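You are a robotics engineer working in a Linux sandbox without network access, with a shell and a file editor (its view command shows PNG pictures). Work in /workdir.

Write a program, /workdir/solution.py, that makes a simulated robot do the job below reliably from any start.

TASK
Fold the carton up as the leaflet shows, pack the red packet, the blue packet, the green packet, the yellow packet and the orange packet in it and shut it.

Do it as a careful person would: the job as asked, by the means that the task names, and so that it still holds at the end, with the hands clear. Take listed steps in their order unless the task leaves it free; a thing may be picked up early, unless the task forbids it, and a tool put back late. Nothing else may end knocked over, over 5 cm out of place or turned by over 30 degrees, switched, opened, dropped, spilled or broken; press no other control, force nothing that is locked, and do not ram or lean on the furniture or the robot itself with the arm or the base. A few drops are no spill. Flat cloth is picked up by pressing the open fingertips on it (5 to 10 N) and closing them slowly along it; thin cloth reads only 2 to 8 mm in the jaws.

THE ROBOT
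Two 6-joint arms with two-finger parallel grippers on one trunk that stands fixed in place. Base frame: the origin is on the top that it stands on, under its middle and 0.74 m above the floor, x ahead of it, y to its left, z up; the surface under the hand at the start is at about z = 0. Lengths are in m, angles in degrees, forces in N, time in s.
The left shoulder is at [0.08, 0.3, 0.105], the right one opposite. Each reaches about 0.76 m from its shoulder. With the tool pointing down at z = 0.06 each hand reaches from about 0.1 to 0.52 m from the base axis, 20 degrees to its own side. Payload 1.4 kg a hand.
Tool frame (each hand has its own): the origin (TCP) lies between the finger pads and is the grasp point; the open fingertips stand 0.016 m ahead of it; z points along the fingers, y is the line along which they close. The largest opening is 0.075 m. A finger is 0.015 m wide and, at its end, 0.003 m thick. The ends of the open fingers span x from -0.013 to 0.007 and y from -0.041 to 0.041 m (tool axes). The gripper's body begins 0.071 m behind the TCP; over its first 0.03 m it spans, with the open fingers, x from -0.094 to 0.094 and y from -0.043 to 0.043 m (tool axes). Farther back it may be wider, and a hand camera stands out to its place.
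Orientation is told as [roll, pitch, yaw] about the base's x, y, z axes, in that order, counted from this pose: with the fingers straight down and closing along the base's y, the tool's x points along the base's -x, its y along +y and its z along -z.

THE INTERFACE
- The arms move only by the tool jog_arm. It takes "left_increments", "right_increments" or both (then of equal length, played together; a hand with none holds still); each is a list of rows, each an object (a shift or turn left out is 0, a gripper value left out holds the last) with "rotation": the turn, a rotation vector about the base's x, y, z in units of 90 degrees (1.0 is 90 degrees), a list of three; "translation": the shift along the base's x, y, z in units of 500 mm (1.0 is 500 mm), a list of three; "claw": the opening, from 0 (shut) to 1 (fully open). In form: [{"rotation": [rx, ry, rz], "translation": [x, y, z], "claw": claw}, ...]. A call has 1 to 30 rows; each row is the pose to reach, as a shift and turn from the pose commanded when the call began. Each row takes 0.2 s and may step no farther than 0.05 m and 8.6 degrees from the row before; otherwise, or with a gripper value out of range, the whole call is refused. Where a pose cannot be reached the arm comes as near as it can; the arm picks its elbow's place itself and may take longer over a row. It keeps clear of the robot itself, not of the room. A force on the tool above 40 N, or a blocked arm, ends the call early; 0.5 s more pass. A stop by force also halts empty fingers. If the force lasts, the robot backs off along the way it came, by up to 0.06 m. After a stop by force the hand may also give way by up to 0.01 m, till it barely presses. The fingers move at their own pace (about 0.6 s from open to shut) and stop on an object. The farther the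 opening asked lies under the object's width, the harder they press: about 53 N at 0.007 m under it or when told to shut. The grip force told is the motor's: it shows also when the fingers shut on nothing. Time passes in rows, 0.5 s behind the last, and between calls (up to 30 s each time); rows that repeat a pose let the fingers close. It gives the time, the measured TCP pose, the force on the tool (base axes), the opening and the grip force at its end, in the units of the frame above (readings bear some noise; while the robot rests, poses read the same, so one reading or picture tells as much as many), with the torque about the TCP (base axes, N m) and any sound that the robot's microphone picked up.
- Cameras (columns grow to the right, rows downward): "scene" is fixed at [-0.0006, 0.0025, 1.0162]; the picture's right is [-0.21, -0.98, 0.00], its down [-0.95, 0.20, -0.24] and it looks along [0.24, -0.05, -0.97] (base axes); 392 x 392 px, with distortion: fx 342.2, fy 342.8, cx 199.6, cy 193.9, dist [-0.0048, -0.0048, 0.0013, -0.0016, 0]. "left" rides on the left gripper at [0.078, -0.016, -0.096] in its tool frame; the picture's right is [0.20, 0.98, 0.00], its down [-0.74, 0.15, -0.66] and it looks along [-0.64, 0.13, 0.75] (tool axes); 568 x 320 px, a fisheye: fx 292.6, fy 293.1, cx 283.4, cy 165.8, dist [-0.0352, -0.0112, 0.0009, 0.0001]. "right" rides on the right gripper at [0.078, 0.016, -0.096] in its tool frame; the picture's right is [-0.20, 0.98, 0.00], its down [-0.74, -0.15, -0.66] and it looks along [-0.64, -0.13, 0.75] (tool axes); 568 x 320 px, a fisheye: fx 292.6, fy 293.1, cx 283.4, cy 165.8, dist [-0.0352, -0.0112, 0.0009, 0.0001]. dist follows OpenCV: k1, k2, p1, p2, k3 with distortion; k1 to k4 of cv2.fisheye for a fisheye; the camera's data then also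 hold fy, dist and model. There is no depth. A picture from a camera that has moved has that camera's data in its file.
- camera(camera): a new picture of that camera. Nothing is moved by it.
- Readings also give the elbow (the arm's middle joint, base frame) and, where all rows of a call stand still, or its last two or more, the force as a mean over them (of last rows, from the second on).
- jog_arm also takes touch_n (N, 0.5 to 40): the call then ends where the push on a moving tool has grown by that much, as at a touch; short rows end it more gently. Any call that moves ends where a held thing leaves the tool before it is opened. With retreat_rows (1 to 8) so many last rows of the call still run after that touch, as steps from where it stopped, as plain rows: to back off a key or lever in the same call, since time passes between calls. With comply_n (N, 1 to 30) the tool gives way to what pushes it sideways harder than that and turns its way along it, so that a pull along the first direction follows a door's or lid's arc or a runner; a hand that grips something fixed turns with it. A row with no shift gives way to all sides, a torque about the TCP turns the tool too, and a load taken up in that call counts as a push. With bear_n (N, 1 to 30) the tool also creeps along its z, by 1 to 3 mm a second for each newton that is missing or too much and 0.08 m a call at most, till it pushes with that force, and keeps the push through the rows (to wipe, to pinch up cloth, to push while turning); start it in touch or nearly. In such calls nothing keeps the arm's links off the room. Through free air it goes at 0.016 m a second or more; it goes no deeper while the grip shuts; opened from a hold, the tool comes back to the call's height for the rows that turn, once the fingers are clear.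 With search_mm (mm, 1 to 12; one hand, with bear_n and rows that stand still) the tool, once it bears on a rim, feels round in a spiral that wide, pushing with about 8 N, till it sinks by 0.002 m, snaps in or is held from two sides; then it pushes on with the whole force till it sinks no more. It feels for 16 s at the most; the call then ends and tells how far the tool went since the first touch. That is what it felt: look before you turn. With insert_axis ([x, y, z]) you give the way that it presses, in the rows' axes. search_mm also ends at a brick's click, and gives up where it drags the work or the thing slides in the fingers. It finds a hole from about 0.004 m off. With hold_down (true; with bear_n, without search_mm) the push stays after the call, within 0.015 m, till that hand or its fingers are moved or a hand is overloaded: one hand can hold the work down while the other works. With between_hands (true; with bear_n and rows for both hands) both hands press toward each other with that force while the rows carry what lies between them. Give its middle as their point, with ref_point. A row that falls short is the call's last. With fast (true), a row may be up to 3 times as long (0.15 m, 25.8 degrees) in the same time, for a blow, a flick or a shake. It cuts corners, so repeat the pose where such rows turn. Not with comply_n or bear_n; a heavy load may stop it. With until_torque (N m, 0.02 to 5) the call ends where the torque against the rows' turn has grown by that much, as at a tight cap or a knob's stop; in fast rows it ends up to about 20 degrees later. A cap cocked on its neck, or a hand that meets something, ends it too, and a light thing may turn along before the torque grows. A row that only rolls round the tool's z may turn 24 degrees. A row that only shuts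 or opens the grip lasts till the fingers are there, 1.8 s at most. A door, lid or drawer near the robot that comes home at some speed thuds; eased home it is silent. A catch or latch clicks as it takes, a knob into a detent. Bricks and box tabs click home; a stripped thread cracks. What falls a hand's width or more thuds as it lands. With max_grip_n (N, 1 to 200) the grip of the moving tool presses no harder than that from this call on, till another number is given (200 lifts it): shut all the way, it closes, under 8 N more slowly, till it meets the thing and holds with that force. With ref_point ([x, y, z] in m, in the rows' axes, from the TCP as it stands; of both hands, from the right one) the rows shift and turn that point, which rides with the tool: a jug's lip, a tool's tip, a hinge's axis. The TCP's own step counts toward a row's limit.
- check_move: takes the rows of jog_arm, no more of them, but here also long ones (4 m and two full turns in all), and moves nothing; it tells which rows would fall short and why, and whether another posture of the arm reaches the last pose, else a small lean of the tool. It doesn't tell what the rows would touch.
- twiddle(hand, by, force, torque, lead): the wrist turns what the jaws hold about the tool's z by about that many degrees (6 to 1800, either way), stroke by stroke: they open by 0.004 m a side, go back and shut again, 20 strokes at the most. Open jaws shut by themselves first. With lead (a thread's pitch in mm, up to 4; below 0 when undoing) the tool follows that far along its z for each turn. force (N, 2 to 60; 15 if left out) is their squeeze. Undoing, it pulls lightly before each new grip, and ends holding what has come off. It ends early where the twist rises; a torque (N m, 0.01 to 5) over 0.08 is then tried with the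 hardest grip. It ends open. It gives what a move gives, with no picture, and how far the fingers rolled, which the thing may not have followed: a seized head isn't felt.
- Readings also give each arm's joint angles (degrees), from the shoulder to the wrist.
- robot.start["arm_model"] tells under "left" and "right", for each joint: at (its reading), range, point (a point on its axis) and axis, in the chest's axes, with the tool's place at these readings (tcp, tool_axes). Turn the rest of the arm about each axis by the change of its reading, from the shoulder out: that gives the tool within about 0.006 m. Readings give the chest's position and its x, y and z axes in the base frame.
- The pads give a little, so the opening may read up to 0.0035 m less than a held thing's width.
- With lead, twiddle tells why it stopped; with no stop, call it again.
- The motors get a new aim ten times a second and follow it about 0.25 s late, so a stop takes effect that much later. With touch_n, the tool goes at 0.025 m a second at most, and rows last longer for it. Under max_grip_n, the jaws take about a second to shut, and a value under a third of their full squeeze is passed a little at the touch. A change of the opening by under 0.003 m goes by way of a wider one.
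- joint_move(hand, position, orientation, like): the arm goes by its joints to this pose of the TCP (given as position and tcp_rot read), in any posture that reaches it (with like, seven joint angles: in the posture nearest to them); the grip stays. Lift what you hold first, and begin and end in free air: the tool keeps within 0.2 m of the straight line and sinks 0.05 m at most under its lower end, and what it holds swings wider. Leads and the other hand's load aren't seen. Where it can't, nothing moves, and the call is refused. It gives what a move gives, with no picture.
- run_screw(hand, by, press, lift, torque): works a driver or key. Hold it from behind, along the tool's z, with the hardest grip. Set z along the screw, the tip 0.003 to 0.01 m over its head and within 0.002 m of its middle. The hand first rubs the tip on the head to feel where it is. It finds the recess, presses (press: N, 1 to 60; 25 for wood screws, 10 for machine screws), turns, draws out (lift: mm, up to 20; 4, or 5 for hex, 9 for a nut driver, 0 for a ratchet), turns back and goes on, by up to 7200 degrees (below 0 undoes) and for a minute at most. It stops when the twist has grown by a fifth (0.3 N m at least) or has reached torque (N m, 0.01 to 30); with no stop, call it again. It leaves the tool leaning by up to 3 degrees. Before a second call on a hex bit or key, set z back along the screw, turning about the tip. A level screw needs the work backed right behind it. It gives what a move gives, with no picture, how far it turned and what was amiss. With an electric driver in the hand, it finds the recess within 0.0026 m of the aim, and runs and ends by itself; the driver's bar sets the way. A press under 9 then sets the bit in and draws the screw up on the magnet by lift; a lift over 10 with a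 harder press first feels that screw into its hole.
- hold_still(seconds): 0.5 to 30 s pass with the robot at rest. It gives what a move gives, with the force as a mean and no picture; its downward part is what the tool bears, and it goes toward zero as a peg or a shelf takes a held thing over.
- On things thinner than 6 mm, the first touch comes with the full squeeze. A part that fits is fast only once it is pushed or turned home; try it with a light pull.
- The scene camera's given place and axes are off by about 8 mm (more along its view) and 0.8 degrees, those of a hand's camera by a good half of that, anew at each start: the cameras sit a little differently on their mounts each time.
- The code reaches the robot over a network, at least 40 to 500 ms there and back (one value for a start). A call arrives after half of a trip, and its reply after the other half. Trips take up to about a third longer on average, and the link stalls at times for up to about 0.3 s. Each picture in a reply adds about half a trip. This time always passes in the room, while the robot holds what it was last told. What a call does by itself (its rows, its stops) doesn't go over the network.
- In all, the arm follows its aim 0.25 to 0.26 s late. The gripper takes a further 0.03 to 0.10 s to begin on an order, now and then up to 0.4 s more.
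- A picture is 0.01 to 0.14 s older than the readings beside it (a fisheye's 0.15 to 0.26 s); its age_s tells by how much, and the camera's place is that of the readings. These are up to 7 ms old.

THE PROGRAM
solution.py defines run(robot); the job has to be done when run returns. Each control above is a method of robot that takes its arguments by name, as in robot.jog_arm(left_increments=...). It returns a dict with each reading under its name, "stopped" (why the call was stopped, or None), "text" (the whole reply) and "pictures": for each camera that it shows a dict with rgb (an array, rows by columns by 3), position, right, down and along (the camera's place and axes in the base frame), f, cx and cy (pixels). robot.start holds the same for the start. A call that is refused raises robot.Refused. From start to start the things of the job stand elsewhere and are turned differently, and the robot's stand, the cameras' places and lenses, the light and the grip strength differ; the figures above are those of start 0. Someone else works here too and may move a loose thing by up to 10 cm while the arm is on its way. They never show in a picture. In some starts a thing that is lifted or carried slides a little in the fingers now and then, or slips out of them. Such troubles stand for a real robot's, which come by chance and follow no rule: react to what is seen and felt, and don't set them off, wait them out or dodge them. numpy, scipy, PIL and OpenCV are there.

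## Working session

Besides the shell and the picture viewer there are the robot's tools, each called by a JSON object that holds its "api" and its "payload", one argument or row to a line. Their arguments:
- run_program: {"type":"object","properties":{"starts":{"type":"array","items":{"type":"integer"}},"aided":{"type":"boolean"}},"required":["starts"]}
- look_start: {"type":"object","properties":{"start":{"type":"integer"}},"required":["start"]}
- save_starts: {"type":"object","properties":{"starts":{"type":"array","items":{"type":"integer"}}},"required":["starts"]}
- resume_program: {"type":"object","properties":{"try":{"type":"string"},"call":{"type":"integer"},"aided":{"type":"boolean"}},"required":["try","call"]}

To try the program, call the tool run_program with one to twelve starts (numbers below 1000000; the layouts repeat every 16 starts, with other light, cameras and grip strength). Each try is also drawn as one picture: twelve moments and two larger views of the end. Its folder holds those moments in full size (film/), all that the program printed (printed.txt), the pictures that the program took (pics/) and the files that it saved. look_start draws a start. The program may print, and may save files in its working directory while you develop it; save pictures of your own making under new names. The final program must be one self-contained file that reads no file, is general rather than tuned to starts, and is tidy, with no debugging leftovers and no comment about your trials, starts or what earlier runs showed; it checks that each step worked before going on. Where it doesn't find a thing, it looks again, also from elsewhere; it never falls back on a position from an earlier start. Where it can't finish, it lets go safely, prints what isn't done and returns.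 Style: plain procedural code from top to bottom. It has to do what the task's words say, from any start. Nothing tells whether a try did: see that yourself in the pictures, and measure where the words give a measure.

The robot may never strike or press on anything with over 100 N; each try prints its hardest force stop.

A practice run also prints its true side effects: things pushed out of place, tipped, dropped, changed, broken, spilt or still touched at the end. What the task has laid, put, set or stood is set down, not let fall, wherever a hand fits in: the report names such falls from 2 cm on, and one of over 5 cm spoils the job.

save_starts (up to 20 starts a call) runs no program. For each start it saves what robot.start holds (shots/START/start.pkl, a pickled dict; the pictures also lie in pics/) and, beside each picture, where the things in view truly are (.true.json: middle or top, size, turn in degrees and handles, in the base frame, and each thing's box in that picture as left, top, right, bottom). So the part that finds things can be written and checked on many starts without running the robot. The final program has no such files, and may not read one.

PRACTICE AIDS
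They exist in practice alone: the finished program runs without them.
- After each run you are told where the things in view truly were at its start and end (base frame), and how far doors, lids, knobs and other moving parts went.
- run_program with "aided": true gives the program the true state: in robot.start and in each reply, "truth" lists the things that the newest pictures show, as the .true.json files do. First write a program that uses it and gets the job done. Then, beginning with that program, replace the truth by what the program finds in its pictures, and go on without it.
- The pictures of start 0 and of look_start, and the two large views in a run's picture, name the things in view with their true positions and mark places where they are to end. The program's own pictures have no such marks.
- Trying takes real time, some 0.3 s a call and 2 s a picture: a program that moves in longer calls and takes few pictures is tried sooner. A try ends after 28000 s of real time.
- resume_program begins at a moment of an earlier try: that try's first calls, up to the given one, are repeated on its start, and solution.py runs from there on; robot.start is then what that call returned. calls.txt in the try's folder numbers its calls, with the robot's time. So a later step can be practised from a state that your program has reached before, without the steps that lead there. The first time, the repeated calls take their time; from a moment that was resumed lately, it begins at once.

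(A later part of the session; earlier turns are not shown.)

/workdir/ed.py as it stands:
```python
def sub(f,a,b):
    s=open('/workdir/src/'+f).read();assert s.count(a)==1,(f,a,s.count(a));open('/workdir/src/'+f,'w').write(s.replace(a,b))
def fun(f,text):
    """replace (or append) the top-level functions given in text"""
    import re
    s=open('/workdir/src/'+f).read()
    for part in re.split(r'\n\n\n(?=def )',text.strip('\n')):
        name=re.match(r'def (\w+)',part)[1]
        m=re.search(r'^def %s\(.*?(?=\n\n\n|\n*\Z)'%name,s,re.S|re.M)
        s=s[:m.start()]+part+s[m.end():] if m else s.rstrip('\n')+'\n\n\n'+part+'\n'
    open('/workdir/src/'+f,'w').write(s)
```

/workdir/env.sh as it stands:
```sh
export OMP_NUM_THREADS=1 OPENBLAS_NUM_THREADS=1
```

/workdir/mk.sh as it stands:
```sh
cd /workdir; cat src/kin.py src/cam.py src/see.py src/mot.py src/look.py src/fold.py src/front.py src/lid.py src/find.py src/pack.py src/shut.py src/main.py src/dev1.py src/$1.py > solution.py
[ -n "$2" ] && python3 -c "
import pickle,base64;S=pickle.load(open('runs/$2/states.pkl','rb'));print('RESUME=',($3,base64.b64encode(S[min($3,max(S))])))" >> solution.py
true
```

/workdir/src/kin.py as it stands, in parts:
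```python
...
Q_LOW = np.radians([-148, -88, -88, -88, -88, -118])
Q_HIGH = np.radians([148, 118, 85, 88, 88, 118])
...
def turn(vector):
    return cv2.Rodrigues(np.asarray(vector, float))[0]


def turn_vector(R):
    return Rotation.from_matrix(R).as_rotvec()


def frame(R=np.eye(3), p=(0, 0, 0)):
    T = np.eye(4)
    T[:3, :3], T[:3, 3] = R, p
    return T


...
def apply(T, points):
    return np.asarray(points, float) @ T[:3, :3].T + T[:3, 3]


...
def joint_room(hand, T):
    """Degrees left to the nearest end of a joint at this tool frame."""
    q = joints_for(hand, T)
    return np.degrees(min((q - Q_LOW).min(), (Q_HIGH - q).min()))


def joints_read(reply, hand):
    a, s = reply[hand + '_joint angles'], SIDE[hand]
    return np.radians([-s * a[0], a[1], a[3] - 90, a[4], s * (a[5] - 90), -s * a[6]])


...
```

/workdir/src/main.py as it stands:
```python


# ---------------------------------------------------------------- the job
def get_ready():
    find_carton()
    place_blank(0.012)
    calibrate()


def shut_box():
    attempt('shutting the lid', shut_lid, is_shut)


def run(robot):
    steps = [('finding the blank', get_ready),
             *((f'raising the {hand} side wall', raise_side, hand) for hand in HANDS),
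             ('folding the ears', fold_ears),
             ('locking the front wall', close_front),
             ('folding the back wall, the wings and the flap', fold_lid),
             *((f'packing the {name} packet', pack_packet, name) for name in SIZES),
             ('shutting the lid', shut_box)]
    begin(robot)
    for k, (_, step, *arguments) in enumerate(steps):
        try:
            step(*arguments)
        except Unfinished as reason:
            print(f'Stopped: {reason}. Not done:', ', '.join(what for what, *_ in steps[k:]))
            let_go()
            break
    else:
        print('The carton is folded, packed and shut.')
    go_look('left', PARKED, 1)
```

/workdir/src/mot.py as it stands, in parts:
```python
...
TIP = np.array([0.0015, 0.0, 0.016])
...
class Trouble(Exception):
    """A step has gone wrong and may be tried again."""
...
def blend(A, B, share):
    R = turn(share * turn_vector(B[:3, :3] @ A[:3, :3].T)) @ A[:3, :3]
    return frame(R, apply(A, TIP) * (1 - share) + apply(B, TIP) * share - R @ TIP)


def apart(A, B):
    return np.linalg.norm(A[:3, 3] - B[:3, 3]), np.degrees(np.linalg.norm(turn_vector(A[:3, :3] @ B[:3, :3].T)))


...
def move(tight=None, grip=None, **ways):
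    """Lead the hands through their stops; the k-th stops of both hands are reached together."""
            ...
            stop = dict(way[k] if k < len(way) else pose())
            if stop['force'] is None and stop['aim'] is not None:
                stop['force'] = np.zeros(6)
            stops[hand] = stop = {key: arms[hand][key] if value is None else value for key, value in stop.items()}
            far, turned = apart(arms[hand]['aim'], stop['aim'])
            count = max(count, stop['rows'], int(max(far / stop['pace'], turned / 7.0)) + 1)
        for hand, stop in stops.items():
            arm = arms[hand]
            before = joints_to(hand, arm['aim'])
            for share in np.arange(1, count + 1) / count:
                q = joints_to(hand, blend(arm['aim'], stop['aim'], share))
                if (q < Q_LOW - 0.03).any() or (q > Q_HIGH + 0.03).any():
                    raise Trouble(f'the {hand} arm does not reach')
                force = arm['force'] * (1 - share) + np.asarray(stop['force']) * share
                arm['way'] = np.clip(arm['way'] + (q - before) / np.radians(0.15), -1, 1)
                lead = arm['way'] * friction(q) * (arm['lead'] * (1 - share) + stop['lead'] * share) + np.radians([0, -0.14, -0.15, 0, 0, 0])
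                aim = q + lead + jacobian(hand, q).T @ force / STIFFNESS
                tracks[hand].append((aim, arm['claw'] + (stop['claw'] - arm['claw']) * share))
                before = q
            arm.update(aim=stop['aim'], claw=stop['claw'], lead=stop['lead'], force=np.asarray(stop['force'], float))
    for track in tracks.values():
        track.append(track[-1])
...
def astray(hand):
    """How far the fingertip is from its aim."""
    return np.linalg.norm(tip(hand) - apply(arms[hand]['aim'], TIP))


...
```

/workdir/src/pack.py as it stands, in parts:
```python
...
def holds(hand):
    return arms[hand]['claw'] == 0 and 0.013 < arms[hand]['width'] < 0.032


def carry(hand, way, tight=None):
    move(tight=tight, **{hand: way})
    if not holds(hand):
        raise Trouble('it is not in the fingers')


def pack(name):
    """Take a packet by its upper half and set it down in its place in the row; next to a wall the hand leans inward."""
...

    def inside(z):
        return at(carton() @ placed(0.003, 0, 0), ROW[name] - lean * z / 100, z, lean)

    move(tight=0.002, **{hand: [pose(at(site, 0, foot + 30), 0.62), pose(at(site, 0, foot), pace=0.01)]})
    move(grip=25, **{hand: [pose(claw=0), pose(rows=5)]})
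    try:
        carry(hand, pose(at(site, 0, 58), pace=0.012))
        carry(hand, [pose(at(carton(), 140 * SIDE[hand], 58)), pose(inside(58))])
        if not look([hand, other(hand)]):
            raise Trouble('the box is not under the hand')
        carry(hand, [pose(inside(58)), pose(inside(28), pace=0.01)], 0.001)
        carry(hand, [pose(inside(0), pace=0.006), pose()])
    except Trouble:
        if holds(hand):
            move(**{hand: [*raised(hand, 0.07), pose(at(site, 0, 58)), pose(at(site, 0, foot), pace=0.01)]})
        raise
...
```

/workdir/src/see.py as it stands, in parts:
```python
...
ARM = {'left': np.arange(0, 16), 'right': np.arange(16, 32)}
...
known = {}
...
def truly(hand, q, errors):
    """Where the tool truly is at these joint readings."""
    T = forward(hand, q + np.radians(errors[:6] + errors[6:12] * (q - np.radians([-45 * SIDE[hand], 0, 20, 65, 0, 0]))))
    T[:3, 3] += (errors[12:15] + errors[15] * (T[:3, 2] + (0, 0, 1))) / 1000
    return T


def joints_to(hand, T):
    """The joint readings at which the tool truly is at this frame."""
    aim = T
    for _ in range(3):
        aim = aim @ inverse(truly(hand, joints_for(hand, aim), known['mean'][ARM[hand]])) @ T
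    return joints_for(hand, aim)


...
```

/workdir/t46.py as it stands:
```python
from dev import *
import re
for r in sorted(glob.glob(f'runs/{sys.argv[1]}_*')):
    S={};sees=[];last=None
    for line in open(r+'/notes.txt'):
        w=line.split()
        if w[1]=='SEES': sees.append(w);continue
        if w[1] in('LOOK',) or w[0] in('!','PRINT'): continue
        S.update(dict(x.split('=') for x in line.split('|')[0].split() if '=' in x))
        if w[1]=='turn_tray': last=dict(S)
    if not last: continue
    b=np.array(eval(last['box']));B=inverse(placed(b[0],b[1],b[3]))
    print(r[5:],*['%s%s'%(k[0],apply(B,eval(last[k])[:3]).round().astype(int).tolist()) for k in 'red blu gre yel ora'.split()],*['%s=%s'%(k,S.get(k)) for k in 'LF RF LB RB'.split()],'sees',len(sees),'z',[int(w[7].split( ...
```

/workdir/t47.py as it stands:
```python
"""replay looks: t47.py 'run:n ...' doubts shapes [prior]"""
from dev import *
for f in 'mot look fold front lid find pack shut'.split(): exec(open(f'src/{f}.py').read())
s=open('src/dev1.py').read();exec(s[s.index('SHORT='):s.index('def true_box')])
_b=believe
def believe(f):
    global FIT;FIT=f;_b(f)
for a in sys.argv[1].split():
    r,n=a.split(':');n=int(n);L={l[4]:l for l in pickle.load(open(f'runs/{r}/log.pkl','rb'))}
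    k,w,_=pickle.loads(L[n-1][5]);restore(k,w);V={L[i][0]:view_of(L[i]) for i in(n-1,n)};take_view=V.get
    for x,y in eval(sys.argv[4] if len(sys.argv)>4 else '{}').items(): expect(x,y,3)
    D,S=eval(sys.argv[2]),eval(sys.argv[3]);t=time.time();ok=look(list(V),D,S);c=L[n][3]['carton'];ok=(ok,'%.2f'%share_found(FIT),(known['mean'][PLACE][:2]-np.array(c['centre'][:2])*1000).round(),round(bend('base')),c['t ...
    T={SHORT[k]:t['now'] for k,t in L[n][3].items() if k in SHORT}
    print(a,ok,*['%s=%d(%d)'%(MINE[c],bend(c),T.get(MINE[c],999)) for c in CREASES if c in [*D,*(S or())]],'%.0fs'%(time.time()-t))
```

```bash
cd /workdir && cat src/cam.py src/see.py
```

```text
# ---------------------------------------------------------------- cameras
def camera_frame(picture):
    R = np.array([picture['right'], picture['down'], picture['along']], float).T
    u, _, vt = np.linalg.svd(R)
    return frame(u @ vt, picture['position'])


def project(picture, points):
    """Pixels of points that are given in the camera's own frame."""
    x, y, z = np.moveaxis(np.asarray(points, float), -1, 0)
    k = picture['dist']
    if picture['model'] == 'fisheye':
        r = np.hypot(x, y) + 1e-12
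        t = np.minimum(np.arctan2(r, z), 1.5)
        t2 = t * t
        s = t * (1 + t2 * (k[0] + t2 * (k[1] + t2 * (k[2] + t2 * k[3])))) / r
        u, v = x * s, y * s
    else:
        x, y = x / np.maximum(z, 1e-3), y / np.maximum(z, 1e-3)
        r2 = np.minimum(x * x + y * y, 2.0)
        s = 1 + r2 * (k[0] + r2 * (k[1] + r2 * k[4]))
        u = x * s + 2 * k[2] * x * y + k[3] * (r2 + 2 * x * x)
        v = y * s + 2 * k[3] * x * y + k[2] * (r2 + 2 * y * y)
    return np.stack([picture['cx'] + picture['f'] * u, picture['cy'] + picture['fy'] * v], -1)


def rays(picture, pixels):
    """Unit rays, in the camera's own frame, through pixels of a hand camera."""
    pixels = np.asarray(pixels, float)
    u = (pixels[..., 0] - picture['cx']) / picture['f']
    v = (pixels[..., 1] - picture['cy']) / picture['fy']
    r, k = np.hypot(u, v) + 1e-12, picture['dist']
    t = r
    for _ in range(6):
        t2 = t * t
        t = r / (1 + t2 * (k[0] + t2 * (k[1] + t2 * (k[2] + t2 * k[3]))))
    return np.stack([u / r * np.sin(t), v / r * np.sin(t), np.cos(t)], -1)


def sample(image, pixels):
    pixels = np.asarray(pixels, np.float32)
    flat = pixels.reshape(-1, 2)
    width = 1024
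    flat = np.vstack([flat, np.zeros((-len(flat) % width or width, 2), np.float32)]).reshape(-1, width, 2)
    out = cv2.remap(image, flat, None, cv2.INTER_LINEAR, borderMode=cv2.BORDER_CONSTANT)
    return out.reshape((-1,) + image.shape[2:])[:pixels.size // 2].reshape(pixels.shape[:-1] + image.shape[2:])


# ---------------------------------------------------------------- the carton's cut (mm; x toward the lid, z inward)
def band(start, end, width, tapered=None):
    return [(start, -width), (start, width), (end, tapered or width), (end, -(tapered or width))]


# Each panel with its parent and its corners; the first two corners lie on its crease. The base can tip on the table.
PANELS = {'base': (None, band(-66.5, 66.6, 96.5)),
          'front': ('base', band(-66.5, -111.5, 96.5)),
          'top': ('front', band(-111.5, -118.3, 93.1)),
          'inner': ('top', band(-118.3, -161.4, 93.1, 90.5)),
          'back': ('base', band(66.6, 111.6, 96.5)),
          'lid': ('back', band(111.6, 234.6, 91.9)),
          'flap': ('lid', band(234.6, 272.6, 87.8, 75.4))}
for name, parent, corners in (
        ('side', 'base', [(-63.2, 96.5), (63.2, 96.5), (63.2, 141.6), (-63.2, 141.6)]),
        ('front ear', '{} side', [(-63.2, 99.9), (-63.2, 139.7), (-101.3, 139.7), (-121.7, 129.6), (-121.7, 99.9)]),
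        ('back ear', '{} side', [(63.2, 99.9), (63.2, 139.7), (96.7, 139.7), (116.3, 129.6), (116.3, 99.9)]),
        ('wing', 'lid', [(228.9, 91.9), (117, 91.9), (120.4, 101), (131.1, 113), (146.9, 123), (159.6, 129.1),
                         (214.7, 129.1)])):
    PANELS.update({f'{hand} {name}': (parent.format(hand), np.array(corners) * (1, SIDE[hand])) for hand in HANDS})
CREASES = list(PANELS)
SLOTS = [((-59.8, 37), (-59.8, 70)), ((-59.8, -37), (-59.8, -70))]


def hinged(point, axis, degrees):
    """The turn about a line through a point given in mm."""
    R, p = turn(np.radians(degrees) * np.array(axis)), np.array(point) / 1000
    return frame(R, p - R @ p)


def placed(x, y, yaw):
    return frame(rz(np.radians(yaw)), (x, y, 0))


def heading(T):
    return np.degrees(np.arctan2(T[1, 0], T[0, 0]))


def borders(name):
    """The starts, ends and outward normals of a panel's borders."""
    starts = np.c_[PANELS[name][1], np.zeros(len(PANELS[name][1]))]
    ends = np.roll(starts, -1, 0)
    out = np.cross(ends - starts, (0, 0, 1))
    return starts, ends, out / np.linalg.norm(out, axis=1)[:, None] * np.sign(out[0] @ (starts[0] - starts.mean(0)))


BORDERS = {name: borders(name) for name in PANELS}


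def panel_frames(box, angles):
    frames = {None: box}
    for name, angle in zip(CREASES, angles):
        starts, _, out = BORDERS[name]
        frames[name] = frames[PANELS[name][0]] @ hinged(starts[0] + (0, 0, 1.5), (-out[0, 1], out[0, 0], 0), angle)
    return frames


def pieces(start, end, length=6.0):
    """A line given in mm as short pieces in m."""
    marks = np.linspace(start, end, max(2, round(np.linalg.norm(np.subtract(end, start)) / length) + 1)) / 1000
    return np.stack([marks[:-1], marks[1:]], 1)


def hidden(points, eye, frames):
    """Which of the points lie behind a panel."""
    behind = np.zeros(len(points), bool)
    for name, (starts, _, out) in BORDERS.items():
        normals = np.vstack([out, (0, 0, 1), (0, 0, -1)])
        levels = np.r_[(out * starts).sum(1) - 0.3, 2.6, -0.4] / 1000
        near, far = (apply(inverse(frames[name]), p) @ normals.T - levels for p in (points, eye))
        share = near / (near - far + 1e-12)
        behind |= np.where(near > far, share, 0).max(1, initial=0) < np.where(near > far, 1, share).min(1, initial=1)
    return behind


def carton_lines(box, angles, eye):
    """For each panel, in its own frame, the pieces of edges and creases that show from this place."""
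    frames, lines = panel_frames(box, angles), {}
    bends = dict(zip(CREASES, np.radians(angles)))
    for name, (starts, ends, out) in BORDERS.items():
        seen_from = apply(inverse(frames[name]), eye) * 1000
        if name == 'base':
            found = [pieces((*a, 3), (*b, 3)) for a, b in SLOTS]
        else:
            corner = (0, 0, 1.5) - out[0] * 1.5 * np.tan(np.clip(bends[name], 0, 2) / 2)
            found = [pieces(starts[0] + shift, ends[0] + shift) for shift in ((0, 0, 1.5) + corner, (0, 0, 0))
                     if bends[name] > 0.3]
            for a, b, normal in zip(starts[1:], ends[1:], out[1:]):
                up = (0, 0, 1.5 + np.sign(seen_from[2]) * (0.5 if normal @ (seen_from - a) > 0 else 1.5))
                if not any(parent == name and BORDERS[child][2][0] @ normal < -0.999 for child, (parent, _) in PANELS.items()):
                    found.append(pieces(a + up, b + up))
        lines[name] = np.vstack(found + [np.zeros((0, 2, 3))])
    shows = ~hidden(np.vstack([apply(frames[name], line.mean(1)) for name, line in lines.items()]), eye, frames)
    parts = np.split(shows, np.cumsum([len(line) for line in lines.values()]))
    return {name: line[part] for (name, line), part in zip(lines.items(), parts)}


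# ---------------------------------------------------------------- fitting lines to a picture
def edge_peaks(image, free, ends, reach, polarity):
    """Across each piece, the places and weights of the most marked steps and thin lines."""
    way = ends[:, 1] - ends[:, 0]
    across = way[:, ::-1] * (-1, 1) / (np.linalg.norm(way, axis=1)[:, None] + 1e-9)
    offsets = np.arange(-reach - 5, reach + 5.1, 0.5)
    grid = ends.mean(1)[:, None] + across[:, None] * offsets[:, None]
    profile = np.mean([sample(image, grid + way[:, None] * k) for k in np.linspace(-0.5, 0.5, 5)], 0)
    step, line = (gaussian_filter1d(profile, width, axis=1, order=order) for width, order in ((2.0, 1), (2.8, 2)))
    step -= gaussian_filter1d(profile, 8, axis=1, order=1)
    energy = np.maximum(polarity * step[..., 0], 0) if polarity else np.sqrt((step ** 2 + (3.6 * line) ** 2).sum(2))
    clear = sample(free, grid) > 0.99
    floor = np.clip(3.5 * np.median(energy[clear]), 0.005, 0.014) if clear.any() else 1
    tops = (energy >= np.roll(energy, 1, 1)) & (energy > np.roll(energy, -1, 1)) & clear & (np.abs(offsets) <= reach)
    best = np.argsort(-energy * tops, 1)[:, :8]
    strength = np.take_along_axis(energy * tops, best, 1) ** 2
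    rival = np.take_along_axis(maximum_filter1d(energy * tops, 13, 1), best, 1) ** 2
    return across, offsets[best], strength / (rival + floor ** 2), clear[:, len(offsets) // 2]


def fit_lines(views, model, mean, root, polarity=0):
    """The state near its mean whose lines lie best on the pictures' edges, with its spread and the pieces' hits.

    model(view, state) gives the visible pieces' names and a function that tells, for nearby states, their ends in the camera's frame.
    The columns of root are the ways in which the state may differ from its mean.
    """
    best = np.zeros(root.shape[1])
    unit, luck = np.eye(len(best)), np.random.default_rng(0)
    for scatter, tries in ((1.0, 60), (0.3, 20), (0.05, 1)):
        state, parts = mean + root @ best, []
        for view in views:
            names, lines = model(view, state)
            ends = project(view, lines(state))
            shifts = np.stack([project(view, lines(state + 0.001 * column)).mean(1) for column in root.T], 2)
            shifts = (shifts - ends.mean(1)[..., None]) / 0.001
            reach = int(np.clip(2.5 * scatter * np.percentile(np.linalg.norm(shifts, axis=(1, 2)), 97), 6, 70))
            across, places, weights, clear = edge_peaks(view['shades'], view['free'], ends, reach, polarity)
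            parts.append([part[clear] for part in (names, ends, (shifts * across[..., None]).sum(1), places, weights)])
        names, ends, J, places, weights = map(np.concatenate, zip(*parts))
        worth = np.clip(np.linalg.norm(ends[:, 1] - ends[:, 0], axis=1) / 5, 0.2, 1.3)
        places = places + (J @ best)[:, None]
        guesses = best + scatter * luck.normal(size=(tries, len(best))) * np.linspace(0, 1.4, tries)[:, None]
        for loose in (0.3, 0.25, 0.2, 0.15, 0.1, 0.07, 0.05, 0.03, 0.02, 0, 0, 0):
            variance = 1.2 ** 2 + (J * J).sum(1) * loose ** 2 * scatter
            near = weights * np.exp(-0.5 * (places - (guesses @ J.T)[..., None]) ** 2 / variance[:, None])
            total = near.sum(2)
            pull = worth * total / (total + 0.25) / (5 * variance)
            sureness = (J.T * pull[:, None]) @ J + unit
            aims = (near * places).sum(2) / (total + 1e-12)
            guesses = np.linalg.solve(sureness, ((pull * aims) @ J)[..., None])[..., 0]
        hits = near.max(2) * worth
        k = np.argmax(hits.sum(1) - 0.7 * (guesses ** 2).sum(1))
        best = guesses[k]
    return dict(mean=mean + root @ best, spread=root @ np.linalg.solve(sureness[k], root.T), hits=hits[k], worth=worth,
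                score=hits[k].sum() - 0.35 * worth.sum() - 0.7 * best @ best, names=names, ends=[part[1] for part in parts])


# ---------------------------------------------------------------- what is known of the arms and the carton
# One state, in mm and degrees: each arm's errors (six joint zeros, six joint scales, its foot's place, its tool's length),
# each camera's mount, the joints' play in the newest picture, the carton's place and the angles of its creases.
ARM = {'left': np.arange(0, 16), 'right': np.arange(16, 32)}
MOUNT = {'left': np.arange(32, 38), 'right': np.arange(38, 44)}
PLAY = {'left': np.arange(44, 50), 'right': np.arange(50, 56)}
PLACE, BENDS = np.arange(56, 59), np.arange(59, 59 + len(CREASES))
ARM_MEAN = [0, 0, -0.3, 0.6, 0, 0, -1.25, -0.55, -0.2, -0.6, -0.6, -0.7, 2, 0, -1.7, -6]
ARM_SPREAD = [0.7, 0.4, 0.6, 1.8, 1.5, 2.6, 0.3, 0.25, 0.25, 0.35, 0.4, 0.3, 8, 3.5, 1.5, 2]
PLAY_SPREAD = [0.12, 0.15, 0.1, 0.2, 0.2, 0.35]
CAMERA_PLACE = {'left': (78.2, -16.27, -96.15), 'right': (78.2, 16.27, -96.15)}
CAMERA_TURN = {'left': (-34.35, -27.95, 74.67), 'right': (-29.5, -36.25, 96.8)}
FINGER_OUTLINE = np.array([(-24.6, 0, -10), (-3.9, 0, 16), (7.96, 0, 16), (7.96, 2.7, 16), (7.96, 7.55, -10.8), (7.96, 15.57, -30)])
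FINGER_SECTIONS = [(16, -4, 2.7), (-10, -24.6, 7.4), (-33, -50, 17), (-50, -94, 24), (-72, -94, 24)]
known = {}


def forget():
    known['mean'] = np.r_[ARM_MEAN * 2, np.zeros(27 + len(CREASES))]
    known['spread'] = np.diag(np.r_[ARM_SPREAD * 2, [4, 4, 5, 0.5, 0.5, 0.7] * 2, PLAY_SPREAD * 2, [100] * 3, [0.05] * len(CREASES)] ** 2)
    known['creep'] = np.array([0.01 if name == 'base' else 0.3 for name in CREASES])


def suppose(index, values, spreads):
    """Put new beliefs in place of the old ones."""
    known['spread'][index, :] = known['spread'][:, index] = 0
    known['spread'][index, index] = np.square(spreads)
    known['mean'][index] = values


def mount(hand, error=np.zeros(6)):
    return frame(turn(np.radians(error[3:])) @ turn(np.radians(CAMERA_TURN[hand])), (CAMERA_PLACE[hand] + error[:3]) / 1000)


def truly(hand, q, errors):
    """Where the tool truly is at these joint readings."""
    T = forward(hand, q + np.radians(errors[:6] + errors[6:12] * (q - np.radians([-45 * SIDE[hand], 0, 20, 65, 0, 0]))))
    T[:3, 3] += (errors[12:15] + errors[15] * (T[:3, 2] + (0, 0, 1))) / 1000
    return T


def joints_to(hand, T):
    """The joint readings at which the tool truly is at this frame."""
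    aim = T
    for _ in range(3):
        aim = aim @ inverse(truly(hand, joints_for(hand, aim), known['mean'][ARM[hand]])) @ T
    return joints_for(hand, aim)


def tool_seen(view, hand, state):
    return truly(hand, view['joints'][hand] + np.radians(state[PLAY[hand]]), state[ARM[hand]])


def eye_frame(view, state):
    return tool_seen(view, view['hand'], state) @ mount(view['hand'], state[MOUNT[view['hand']]])


def box_frame(state):
    return placed(*state[PLACE] / (1000, 1000, 1))


def prepare(hand, picture, joints, widths):
    """A picture with what is needed to read it."""
    logs = np.log(picture['rgb'].astype(np.float32) + 10)
    shades = logs @ np.array([[0.25, 0.5, 0.25], [-0.9, 0.6, 0.3]], np.float32).T
    joints = {**joints, hand: joints_for(hand, camera_frame(picture) @ inverse(mount(hand)))}
    view = dict(picture, hand=hand, joints=joints, widths=widths, shades=shades)
    return dict(view, free=unmasked(view))


def unmasked(view):
    """Where in the picture neither a finger nor the lens's rim hides the room."""
    free = (cv2.blur(view['rgb'].max(2), (5, 5)) > 14).astype(np.uint8)
    to_eye = inverse(eye_frame(view, known['mean']))
    for hand in HANDS:
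        T, half = to_eye @ tool_seen(view, hand, known['mean']), view['widths'][hand] * 500
        for side in (1, -1):
            rings = [[(x, side * (half + y), z) for x in (back, 8) for y in (0, thick * (1 if x > 0 else 0.6))]
                     for z, back, thick in FINGER_SECTIONS]
            for a, b in zip(rings, rings[1:]):
                corners = apply(T, np.array(a + b) / 1000)
                if (corners[:, 2] > 0.01).all():
                    cv2.fillConvexPoly(free, cv2.convexHull(project(view, corners).round().astype(np.int32)), 0)
    return cv2.erode(free, np.ones((7, 7), np.uint8), borderValue=0).astype(np.float32)


def fit_mount(view):
    """Learn from the outline of the open fingers how the camera sits on the hand."""
    hand = view['hand']
    outline = FINGER_OUTLINE + (0, OPENING * 500, 0)
    lines = np.vstack([pieces(a, b, 2.5) for way in (outline, outline[::-1] * (1, -1, 1)) for a, b in zip(way, way[1:])])
    red = view['rgb'][..., [0, 0]].astype(np.float32) / 400
    ends = lambda state: apply(inverse(mount(hand, state[MOUNT[hand]])), lines)
    return fit_lines([dict(view, shades=red, free=np.ones(red.shape[:2], np.float32))],
                     lambda *_: (np.full(len(lines), 'finger'), ends), known['mean'], np.linalg.cholesky(known['spread']), -1)


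def fit_carton(views):
    return fit_lines(views, carton_model, known['mean'], np.linalg.cholesky(known['spread']))


def likeliest_angle(views, state, index, least):
    """The angle of one crease that fits best, whatever was expected of it."""
    column = np.eye(len(state))[index]
    fits = [fit_lines(views, carton_model, np.where(column, angle, state), 9 * column[:, None]) for angle in range(least, 111, 20)]
    return max(fits, key=lambda fit: fit['score'])['mean'][index]


def ground(view, height, cell):
    """A grid of points over the table and their pixels."""
    x, y = np.meshgrid(np.arange(-0.1, 0.62, cell), np.arange(-0.7, 0.7, cell))
    points = np.stack([x, y, np.full(x.shape, height)], -1)
    return points, project(view, apply(inverse(eye_frame(view, known['mean'])), points))


def blank_places(view, count=4, cell=0.004):
    """The likeliest places of the flat blank: where its outline parts lighter card from darker table."""
    points, pixels = ground(view, 0.003, cell)
    free = sample(view['free'], pixels)
    red, _, blue = np.moveaxis(sample(cv2.blur(view['rgb'], (3, 3)), pixels).astype(np.float32), -1, 0)
    free = cv2.erode(free * (red > 1.25 * blue), np.ones((3, 3), np.uint8))
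    light = sample(cv2.blur(view['shades'], (3, 3)), pixels) @ np.float32([1, 2])
    light = cv2.GaussianBlur(light * free, (0, 0), 1.5) / (cv2.GaussianBlur(free, (0, 0), 1.5) + 1e-6)
    slope = np.array(np.gradient(light)[::-1]) * free
    slope = [cv2.GaussianBlur(part / (np.hypot(*slope) + 0.03), (0, 0), 1.5) for part in slope]
    yaws, size, scores = np.arange(-72, 73, 3), round(0.3 / cell), []
    for yaw in yaws:
        shape = np.zeros((2 * size + 1,) * 2, np.float32)
        for starts, _, _ in BORDERS.values():
            cv2.fillConvexPoly(shape, (apply(placed(0, 0, yaw), starts)[:, :2] / 1000 / cell + size).round().astype(np.int32), 1)
        scores.append(sum(cv2.filter2D(part, -1, rim, borderType=cv2.BORDER_CONSTANT)
                          for part, rim in zip(slope, np.gradient(shape)[::-1])))
    scores = np.array(scores) * (np.hypot(points[..., 0] - 0.2, points[..., 1]) < 0.28)
    tops = np.argsort(-scores * (scores == maximum_filter(scores, (5, 9, 9))), None)[:count]
    return [(*points[row, column, :2] * 1000, yaws[k]) for k, row, column in zip(*np.unravel_index(tops, scores.shape))]


def believe(fit):
    known.update(mean=fit['mean'].copy(), spread=(fit['spread'] + fit['spread'].T) / 2)
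    for hand in HANDS:
        suppose(PLAY[hand], 0, PLAY_SPREAD)


def carton_model(view, guess):
    lines = carton_lines(box_frame(guess), guess[BENDS], eye_frame(view, guess)[:3, 3])

    def ends(state):
        frames = panel_frames(inverse(eye_frame(view, state)) @ box_frame(state), state[BENDS])
        return np.vstack([apply(frames[name], line) for name, line in lines.items()])

    return np.array([name for name, line in lines.items() for _ in line]), ends
```

```bash
cd /workdir && . ./env.sh && python3 - <<'E'
from ed import *
sub('mot.py','''def apart(A, B):''','''def joints_along(hand, A, B, count):
    """Joint angles along the fingertip's straight way; where a joint's end lies across it, each joint turns evenly instead."""
    way = np.array([joints_to(hand, blend(A, B, share)) for share in np.linspace(0, 1, count + 1)])
    beyond = ((way < Q_LOW - 0.03) | (way > Q_HIGH + 0.03)).any(1)
    if beyond[-1]:
        raise Trouble(f'the {hand} arm does not reach')
    return np.linspace(way[0], way[-1], count + 1) if beyond.any() else way


def apart(A, B):''')
sub('mot.py','''            before = joints_to(hand, arm['aim'])
            for share in np.arange(1, count + 1) / count:
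                q = joints_to(hand, blend(arm['aim'], stop['aim'], share))
                if (q < Q_LOW - 0.03).any() or (q > Q_HIGH + 0.03).any():
                    raise Trouble(f'the {hand} arm does not reach')
''','''            before, *way = joints_along(hand, arm['aim'], stop['aim'], count)
            for share, q in zip(np.arange(1, count + 1) / count, way):
''')
sub('main.py','except Unfinished as reason','except (Trouble, Unfinished) as reason')
E
grep -n "joint_room" src/*.py | grep -v "^src/e" ; for lay in 0 4 5 6; do (MUTE='tip:base' timeout 500 python3 local.py "world['free side']=0.01;[pack_packet(n) for n in SIZES]" "dict(lay=$lay,box=(0.27,0.02,-108),fold=dict(LS=89,RS=89,LF=90,RF=90,LB=88,RB=88,F=89,T=80,I=99,B=27,L=1,P=60,LW=88,RW=88),mu=.7,noise=.15,seed=1)" 'xx' > /tmp/l$lay.txt 2>&1 &) ; done; sleep 100; tail -n 5 /tmp/l?.txt | cut -c1-200; grep -h PRINT /tmp/l?.txt | head
```

```text
src/dev0.py:15:            assert joint_room(h,T)>0.5,(h,T,np.degrees(joints_for(h,T)))
src/kin.py:95:def joint_room(hand, T):
==> /tmp/l0.txt <==
      r_tip:RS 27 r_tip:orange packet 2
   ! 116 jog_arm NEAR 25 r_root4 pole2
116 carry box=188,22,54,-36,4 F=89 RS=88 | r 5,-96,62 e0,-9,-4 f-1,-2,-9 w3/0
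      r_tip:RS 25 r_tip:orange packet 2 r_fin:RS 8
PRINT packing the orange packet: it is not in the fingers

==> /tmp/l4.txt <==
PRINT packing the orange packet: it is not in the fingers
142 let_go | l 177,122,158 e0,0,0 f0,-7,7 w30/0
143 let_go | r -117,-44,86 e-1,0,1 f-2,2,-7 w15/0
    orange [-91. -58. -13.]
    orange [-91. -58. -13.]

==> /tmp/l5.txt <==
62 pack | r 3,0,7 e0,0,-1 f3,1,7 w29/0
      r_tip:orange packet 13
63 pack | r 2,-1,74 e-1,-1,1 f0,-3,-7 w29/0
    orange [ 3. -1. 11.]
149 s in 50 s

==> /tmp/l6.txt <==
62 pack | r -4,5,9 e-6,6,1 f2,1,7 w29/0
      r_tip:orange packet 9 r_fin:orange packet 9
63 pack | r -5,4,75 e-7,4,2 f-1,-2,-7 w29/0
    orange [ 4.  4. 12.]
143 s in 47 s
PRINT packing the orange packet: it is not in the fingers
PRINT packing the orange packet: it is not in the fingers
PRINT packing the orange packet: it is not in the fingers
PRINT packing the orange packet: it is not in the fingers
PRINT packing the orange packet: it is not in the fingers
PRINT packing the orange packet: it is not in the fingers
PRINT packing the orange packet: it is not in the fingers
PRINT packing the orange packet: it is not in the fingers
PRINT packing the orange packet: it is not in the fingers
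```

```bash
cd /workdir && grep -n "orange" /tmp/l0.txt | head -3; sed -n 1,14p /tmp/l0.txt | cut -c1-200; echo ...; awk '/orange/{f=1} f' /tmp/l0.txt | head -40 | cut -c1-200; echo; awk '/orange/{f=1} f' /tmp/l4.txt | head -30 | cut -c1-200
```

```text
73:    orange [ 138. -389.   18.]
74:    orange [ 138. -389.   18.]
77:      r_tip:orange packet 18
2 turn_box box=272,19,1,-108,0 B=22 F=90 I=99 LB=88 LF=90 LW=88 LS=91 P=60 RB=88 RF=90 RW=88 RS=90 T=80 | l 3,95,39 e2,1,9 f-1,0,6 w2/0 | r 293,82,161 e0,0,1 f-7,4,8 w75/0
      l_tip:LS 13
4 turn_box box=199,11,1,0,0 LS=90 | l -2,97,75 e2,1,0 f3,0,-6 w23/0
      l_tip:LS 95
    red [ 74. 196.  19.]
    red [ 74. 196.  19.]
8 pack | l 73,197,19 e0,1,0 f-2,-2,7 w47/0
9 pack | l 73,197,19 e0,1,0 f-2,-2,7 w27/0
      l_tip:red packet 13
10 carry | l 74,197,69 e1,1,0 f0,-3,-7 w27/0
      l_tip:red packet 7
11 carry | l 3,61,72 e1,0,1 f-6,14,-4 w27/0
      l_tip:red packet 9
12 carry | l 3,65,42 e1,0,0 f-2,0,6 w27/0
...
    orange [ 138. -389.   18.]
    orange [ 138. -389.   18.]
56 pack | r 139,-388,17 e1,0,0 f2,2,7 w47/0
57 pack | r 139,-388,17 e1,0,0 f2,2,7 w24/0
      r_tip:orange packet 18
58 carry | r 137,-387,66 e-1,0,0 f0,3,-7 w24/0
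      r_tip:orange packet 13
59 carry box=188,83,1,-2,0 B=28 RS=92 | r 1,-107,67 e-16,-36,1 f-7,-20,-4 w23/0
      r_tip:orange packet 31
63 carry box=173,99,1,-12,0 B=22 | r 0,-109,60 e-21,-96,24 f-5,-36,7 w24/0
      r_tip:orange packet 38
64 carry box=173,99,1,-13,0 | r 1,-114,47 e-20,-102,39 f5,9,26 w24/0
      r_tip:orange packet 35 r_tip:RS 22
65 pack box=173,100,1,-13,0 | r 2,-118,47 e-19,-105,39 f5,5,24 w28/0
      r_tip:RS 24 r_tip:orange packet 16
66 pack box=173,102,28,-13,16 LS=92 | r 2,-102,96 e-20,-87,23 f-2,-16,-2 w28/0
      r_tip:RS 21
    orange [-53. -96. -10.]
    orange [-53. -96. -10.]
69 turn_box box=191,70,11,-1,5 RS=90 | l -3,98,31 e-2,-12,1 f0,3,6 w2/0 | r 74,-354,159 e-1,0,-1 f-5,7,-9 w75/0
      r_tip:RS 13 l_tip:LS 54
70 turn_box box=201,2,12,0,5 LS=89 | l -6,105,75 e0,0,0 f3,0,-6 w23/0
      l_tip:LS 113
    orange [-60. -50. -10.]
    orange [-60. -50. -10.]
   ! 74 jog_arm NEAR 14 r_root4 pole2
   ! 75 jog_arm PEAK 33 N
   ! 75 jog_arm NEAR 14 r_root4 pole1
   ! 76 jog_arm NEAR 11 r_root4 pole1
   ! 77 jog_arm NEAR 16 r_root9 pole1
77 pack box=204,31,23,14,11 B=23 F=89 RS=89 T=82 | r -57,-32,21 e24,29,13 f4,5,35 w47/0
      r_tip:F 7 r_tip:I 14 r_tip:green packet 31 r_fin:I 21 r_fin:F 5 r_tip:orange packet 21
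   ! 78 jog_arm PEAK 38 N
   ! 78 jog_arm NEAR 9 r_root4 pole1
78 pack box=157,47,17,54,8 B=22 I=100 T=81 | r -64,-34,18 e23,8,10 f2,0,10 w9/0
      r_fin:F 17 r_tip:orange packet 22 r_fin:I 26 r_tip:F 11 r_tip:I 11
   ! 79 jog_arm NEAR 21 r_root4 pole2
79 carry box=149,19,55,53,9 I=101 T=80 | r -63,-32,64 e-4,1,-2 f0,-1,-8 w9/0
      r_tip:F 13 r_fin:F 12 r_tip:orange packet 9 r_tip:I 10 r_fin:I 19
PRINT packing the orange packet: it is not in the fingers

    orange [ 106. -365.   18.]
    orange [ 106. -365.   18.]
55 pack | r 107,-363,17 e1,0,0 f2,2,7 w47/0
56 pack | r 108,-363,17 e1,0,0 f2,2,7 w24/0
      r_tip:orange packet 23
57 carry | r 106,-362,66 e-1,0,0 f0,3,-8 w24/0
      r_tip:orange packet 13
58 carry box=178,64,1,-9,0 B=24 RS=92 | r 5,-108,72 e-23,-67,6 f-6,-24,-4 w24/0
      r_tip:orange packet 27
62 carry box=167,81,1,-18,0 B=25 | r 3,-110,57 e-16,-97,21 f-7,-33,7 w24/0
      r_tip:orange packet 36
63 carry box=167,81,1,-19,0 B=24 | r 5,-115,45 e-13,-102,37 f1,4,25 w24/0
      r_tip:orange packet 34 r_tip:RS 23
64 pack box=167,82,1,-19,0 | r 6,-119,44 e-13,-105,36 f1,0,24 w28/0
      r_tip:RS 23 r_tip:orange packet 16
65 pack box=166,89,30,-22,15 B=30 LS=89 | r 12,-105,93 e-11,-86,20 f-3,-15,-2 w28/0
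      r_tip:RS 22
    orange [-59. -94. -10.]
    orange [-59. -94. -10.]
68 turn_box box=182,52,11,-8,5 B=22 LS=92 RS=90 | l -6,98,31 e-1,-11,1 f0,3,6 w2/0 | r 124,-323,159 e-1,0,-1 f-6,6,-9 w75/0
      r_tip:RS 12 l_tip:LS 57
69 turn_box box=199,6,13,-1,10 LS=90 | l -5,101,75 e0,0,0 f3,1,-6 w23/0
      l_tip:LS 78
    orange [-70. -67. -15.]
    orange [-70. -67. -15.]
   ! 73 jog_arm PEAK 34 N
   ! 73 jog_arm NEAR 12 r_plate22 pole2
   ! 74 jog_arm PEAK 44 N
   ! 74 jog_arm NEAR 11 r_root9 pole1
   ! 75 jog_arm PEAK 50 N
```

```bash
cd /workdir && . ./env.sh && python3 - <<'E'
from ed import *
fun('mot.py','''def blend(A, B, share, long_way=False):
    turning = turn_vector(B[:3, :3] @ A[:3, :3].T)
    if long_way:
        turning *= 1 - 2 * np.pi / max(np.linalg.norm(turning), 1e-6)
    R = turn(share * turning) @ A[:3, :3]
    return frame(R, apply(A, TIP) * (1 - share) + apply(B, TIP) * share - R @ TIP)
''')
fun('mot.py','''def blend(A, B, share, R=None):
    """The tool frame part of the way along the fingertip's straight line, turned evenly or as given."""
    if R is None:
        R = turn(share * turn_vector(B[:3, :3] @ A[:3, :3].T)) @ A[:3, :3]
    return frame(R, apply(A, TIP) * (1 - share) + apply(B, TIP) * share - R @ TIP)


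def joints_along(hand, A, B, count):
    """Joint angles from A to B. Where a joint's end lies across the shortest turn, the hand turns as its joints allow."""
    shares = np.linspace(0, 1, count + 1)
    by_joints = [truly(hand, q, known['mean'][ARM[hand]])[:3, :3] for q in np.linspace(joints_to(hand, A), joints_to(hand, B), count + 1)]
    for turns in ([None] * len(shares), by_joints):
        way = np.array([joints_to(hand, blend(A, B, share, R)) for share, R in zip(shares, turns)])
        if ((way[1:] > Q_LOW - 0.03) & (way[1:] < Q_HIGH + 0.03)).all():
            return way
    raise Trouble(f'the {hand} arm does not reach')
''')
fun('pack.py','''def carry(hand, way, tight=None):
    move(tight=tight, **{hand: way})
    if not holds(hand):
        raise Trouble('it is not in the fingers')
    if astray(hand) > 0.02:
        raise Trouble('something is in the way')
''')
s=open('src/pack.py').read().replace(', 58)',', 63)').replace('inside(58)','inside(63)');open('src/pack.py','w').write(s)
import re
s=open('src/kin.py').read();s=re.sub(r'def joint_room.*?\n\n\n','',s,flags=re.S);s=re.sub(r'def joints_read.*?\n\n\n','',s,flags=re.S);open('src/kin.py','w').write(s)
E
grep -n "joint_room\|joints_read" sim.py local.py t30.py t44.py t46.py t47.py src/dev1.py; pkill -f local.py; for lay in 0 4 11 13; do (MUTE='tip:base' timeout 500 python3 local.py "world['free side']=0.01;[pack_packet(n) for n in SIZES]" "dict(lay=$lay,box=(0.27,0.02,-108),fold=dict(LS=89,RS=89,LF=90,RF=90,LB=88,RB=88,F=89,T=80,I=99,B=27,L=1,P=60,LW=88,RW=88),mu=.7,noise=.15,seed=1)" 'xx' > /tmp/l$lay.txt 2>&1 &) ; done; sleep 80; for l in 0 4 11 13; do tail -n 2 /tmp/l$l.txt | cut -c1-200; grep -h "PRINT\|NEAR\|PEAK" /tmp/l$l.txt | head -5; done
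```

```text
    orange [ 8.  1. 12.]
151 s in 54 s
    orange [ 7.  0. 12.]
154 s in 53 s
    orange [-0. -0. 11.]
147 s in 53 s
   ! 3 jog_arm PEAK 34 N
    orange [-0. -1. 12.]
188 s in 61 s
```

```bash
cd /workdir && sh mk.sh e0
```

```text
(no output)
```

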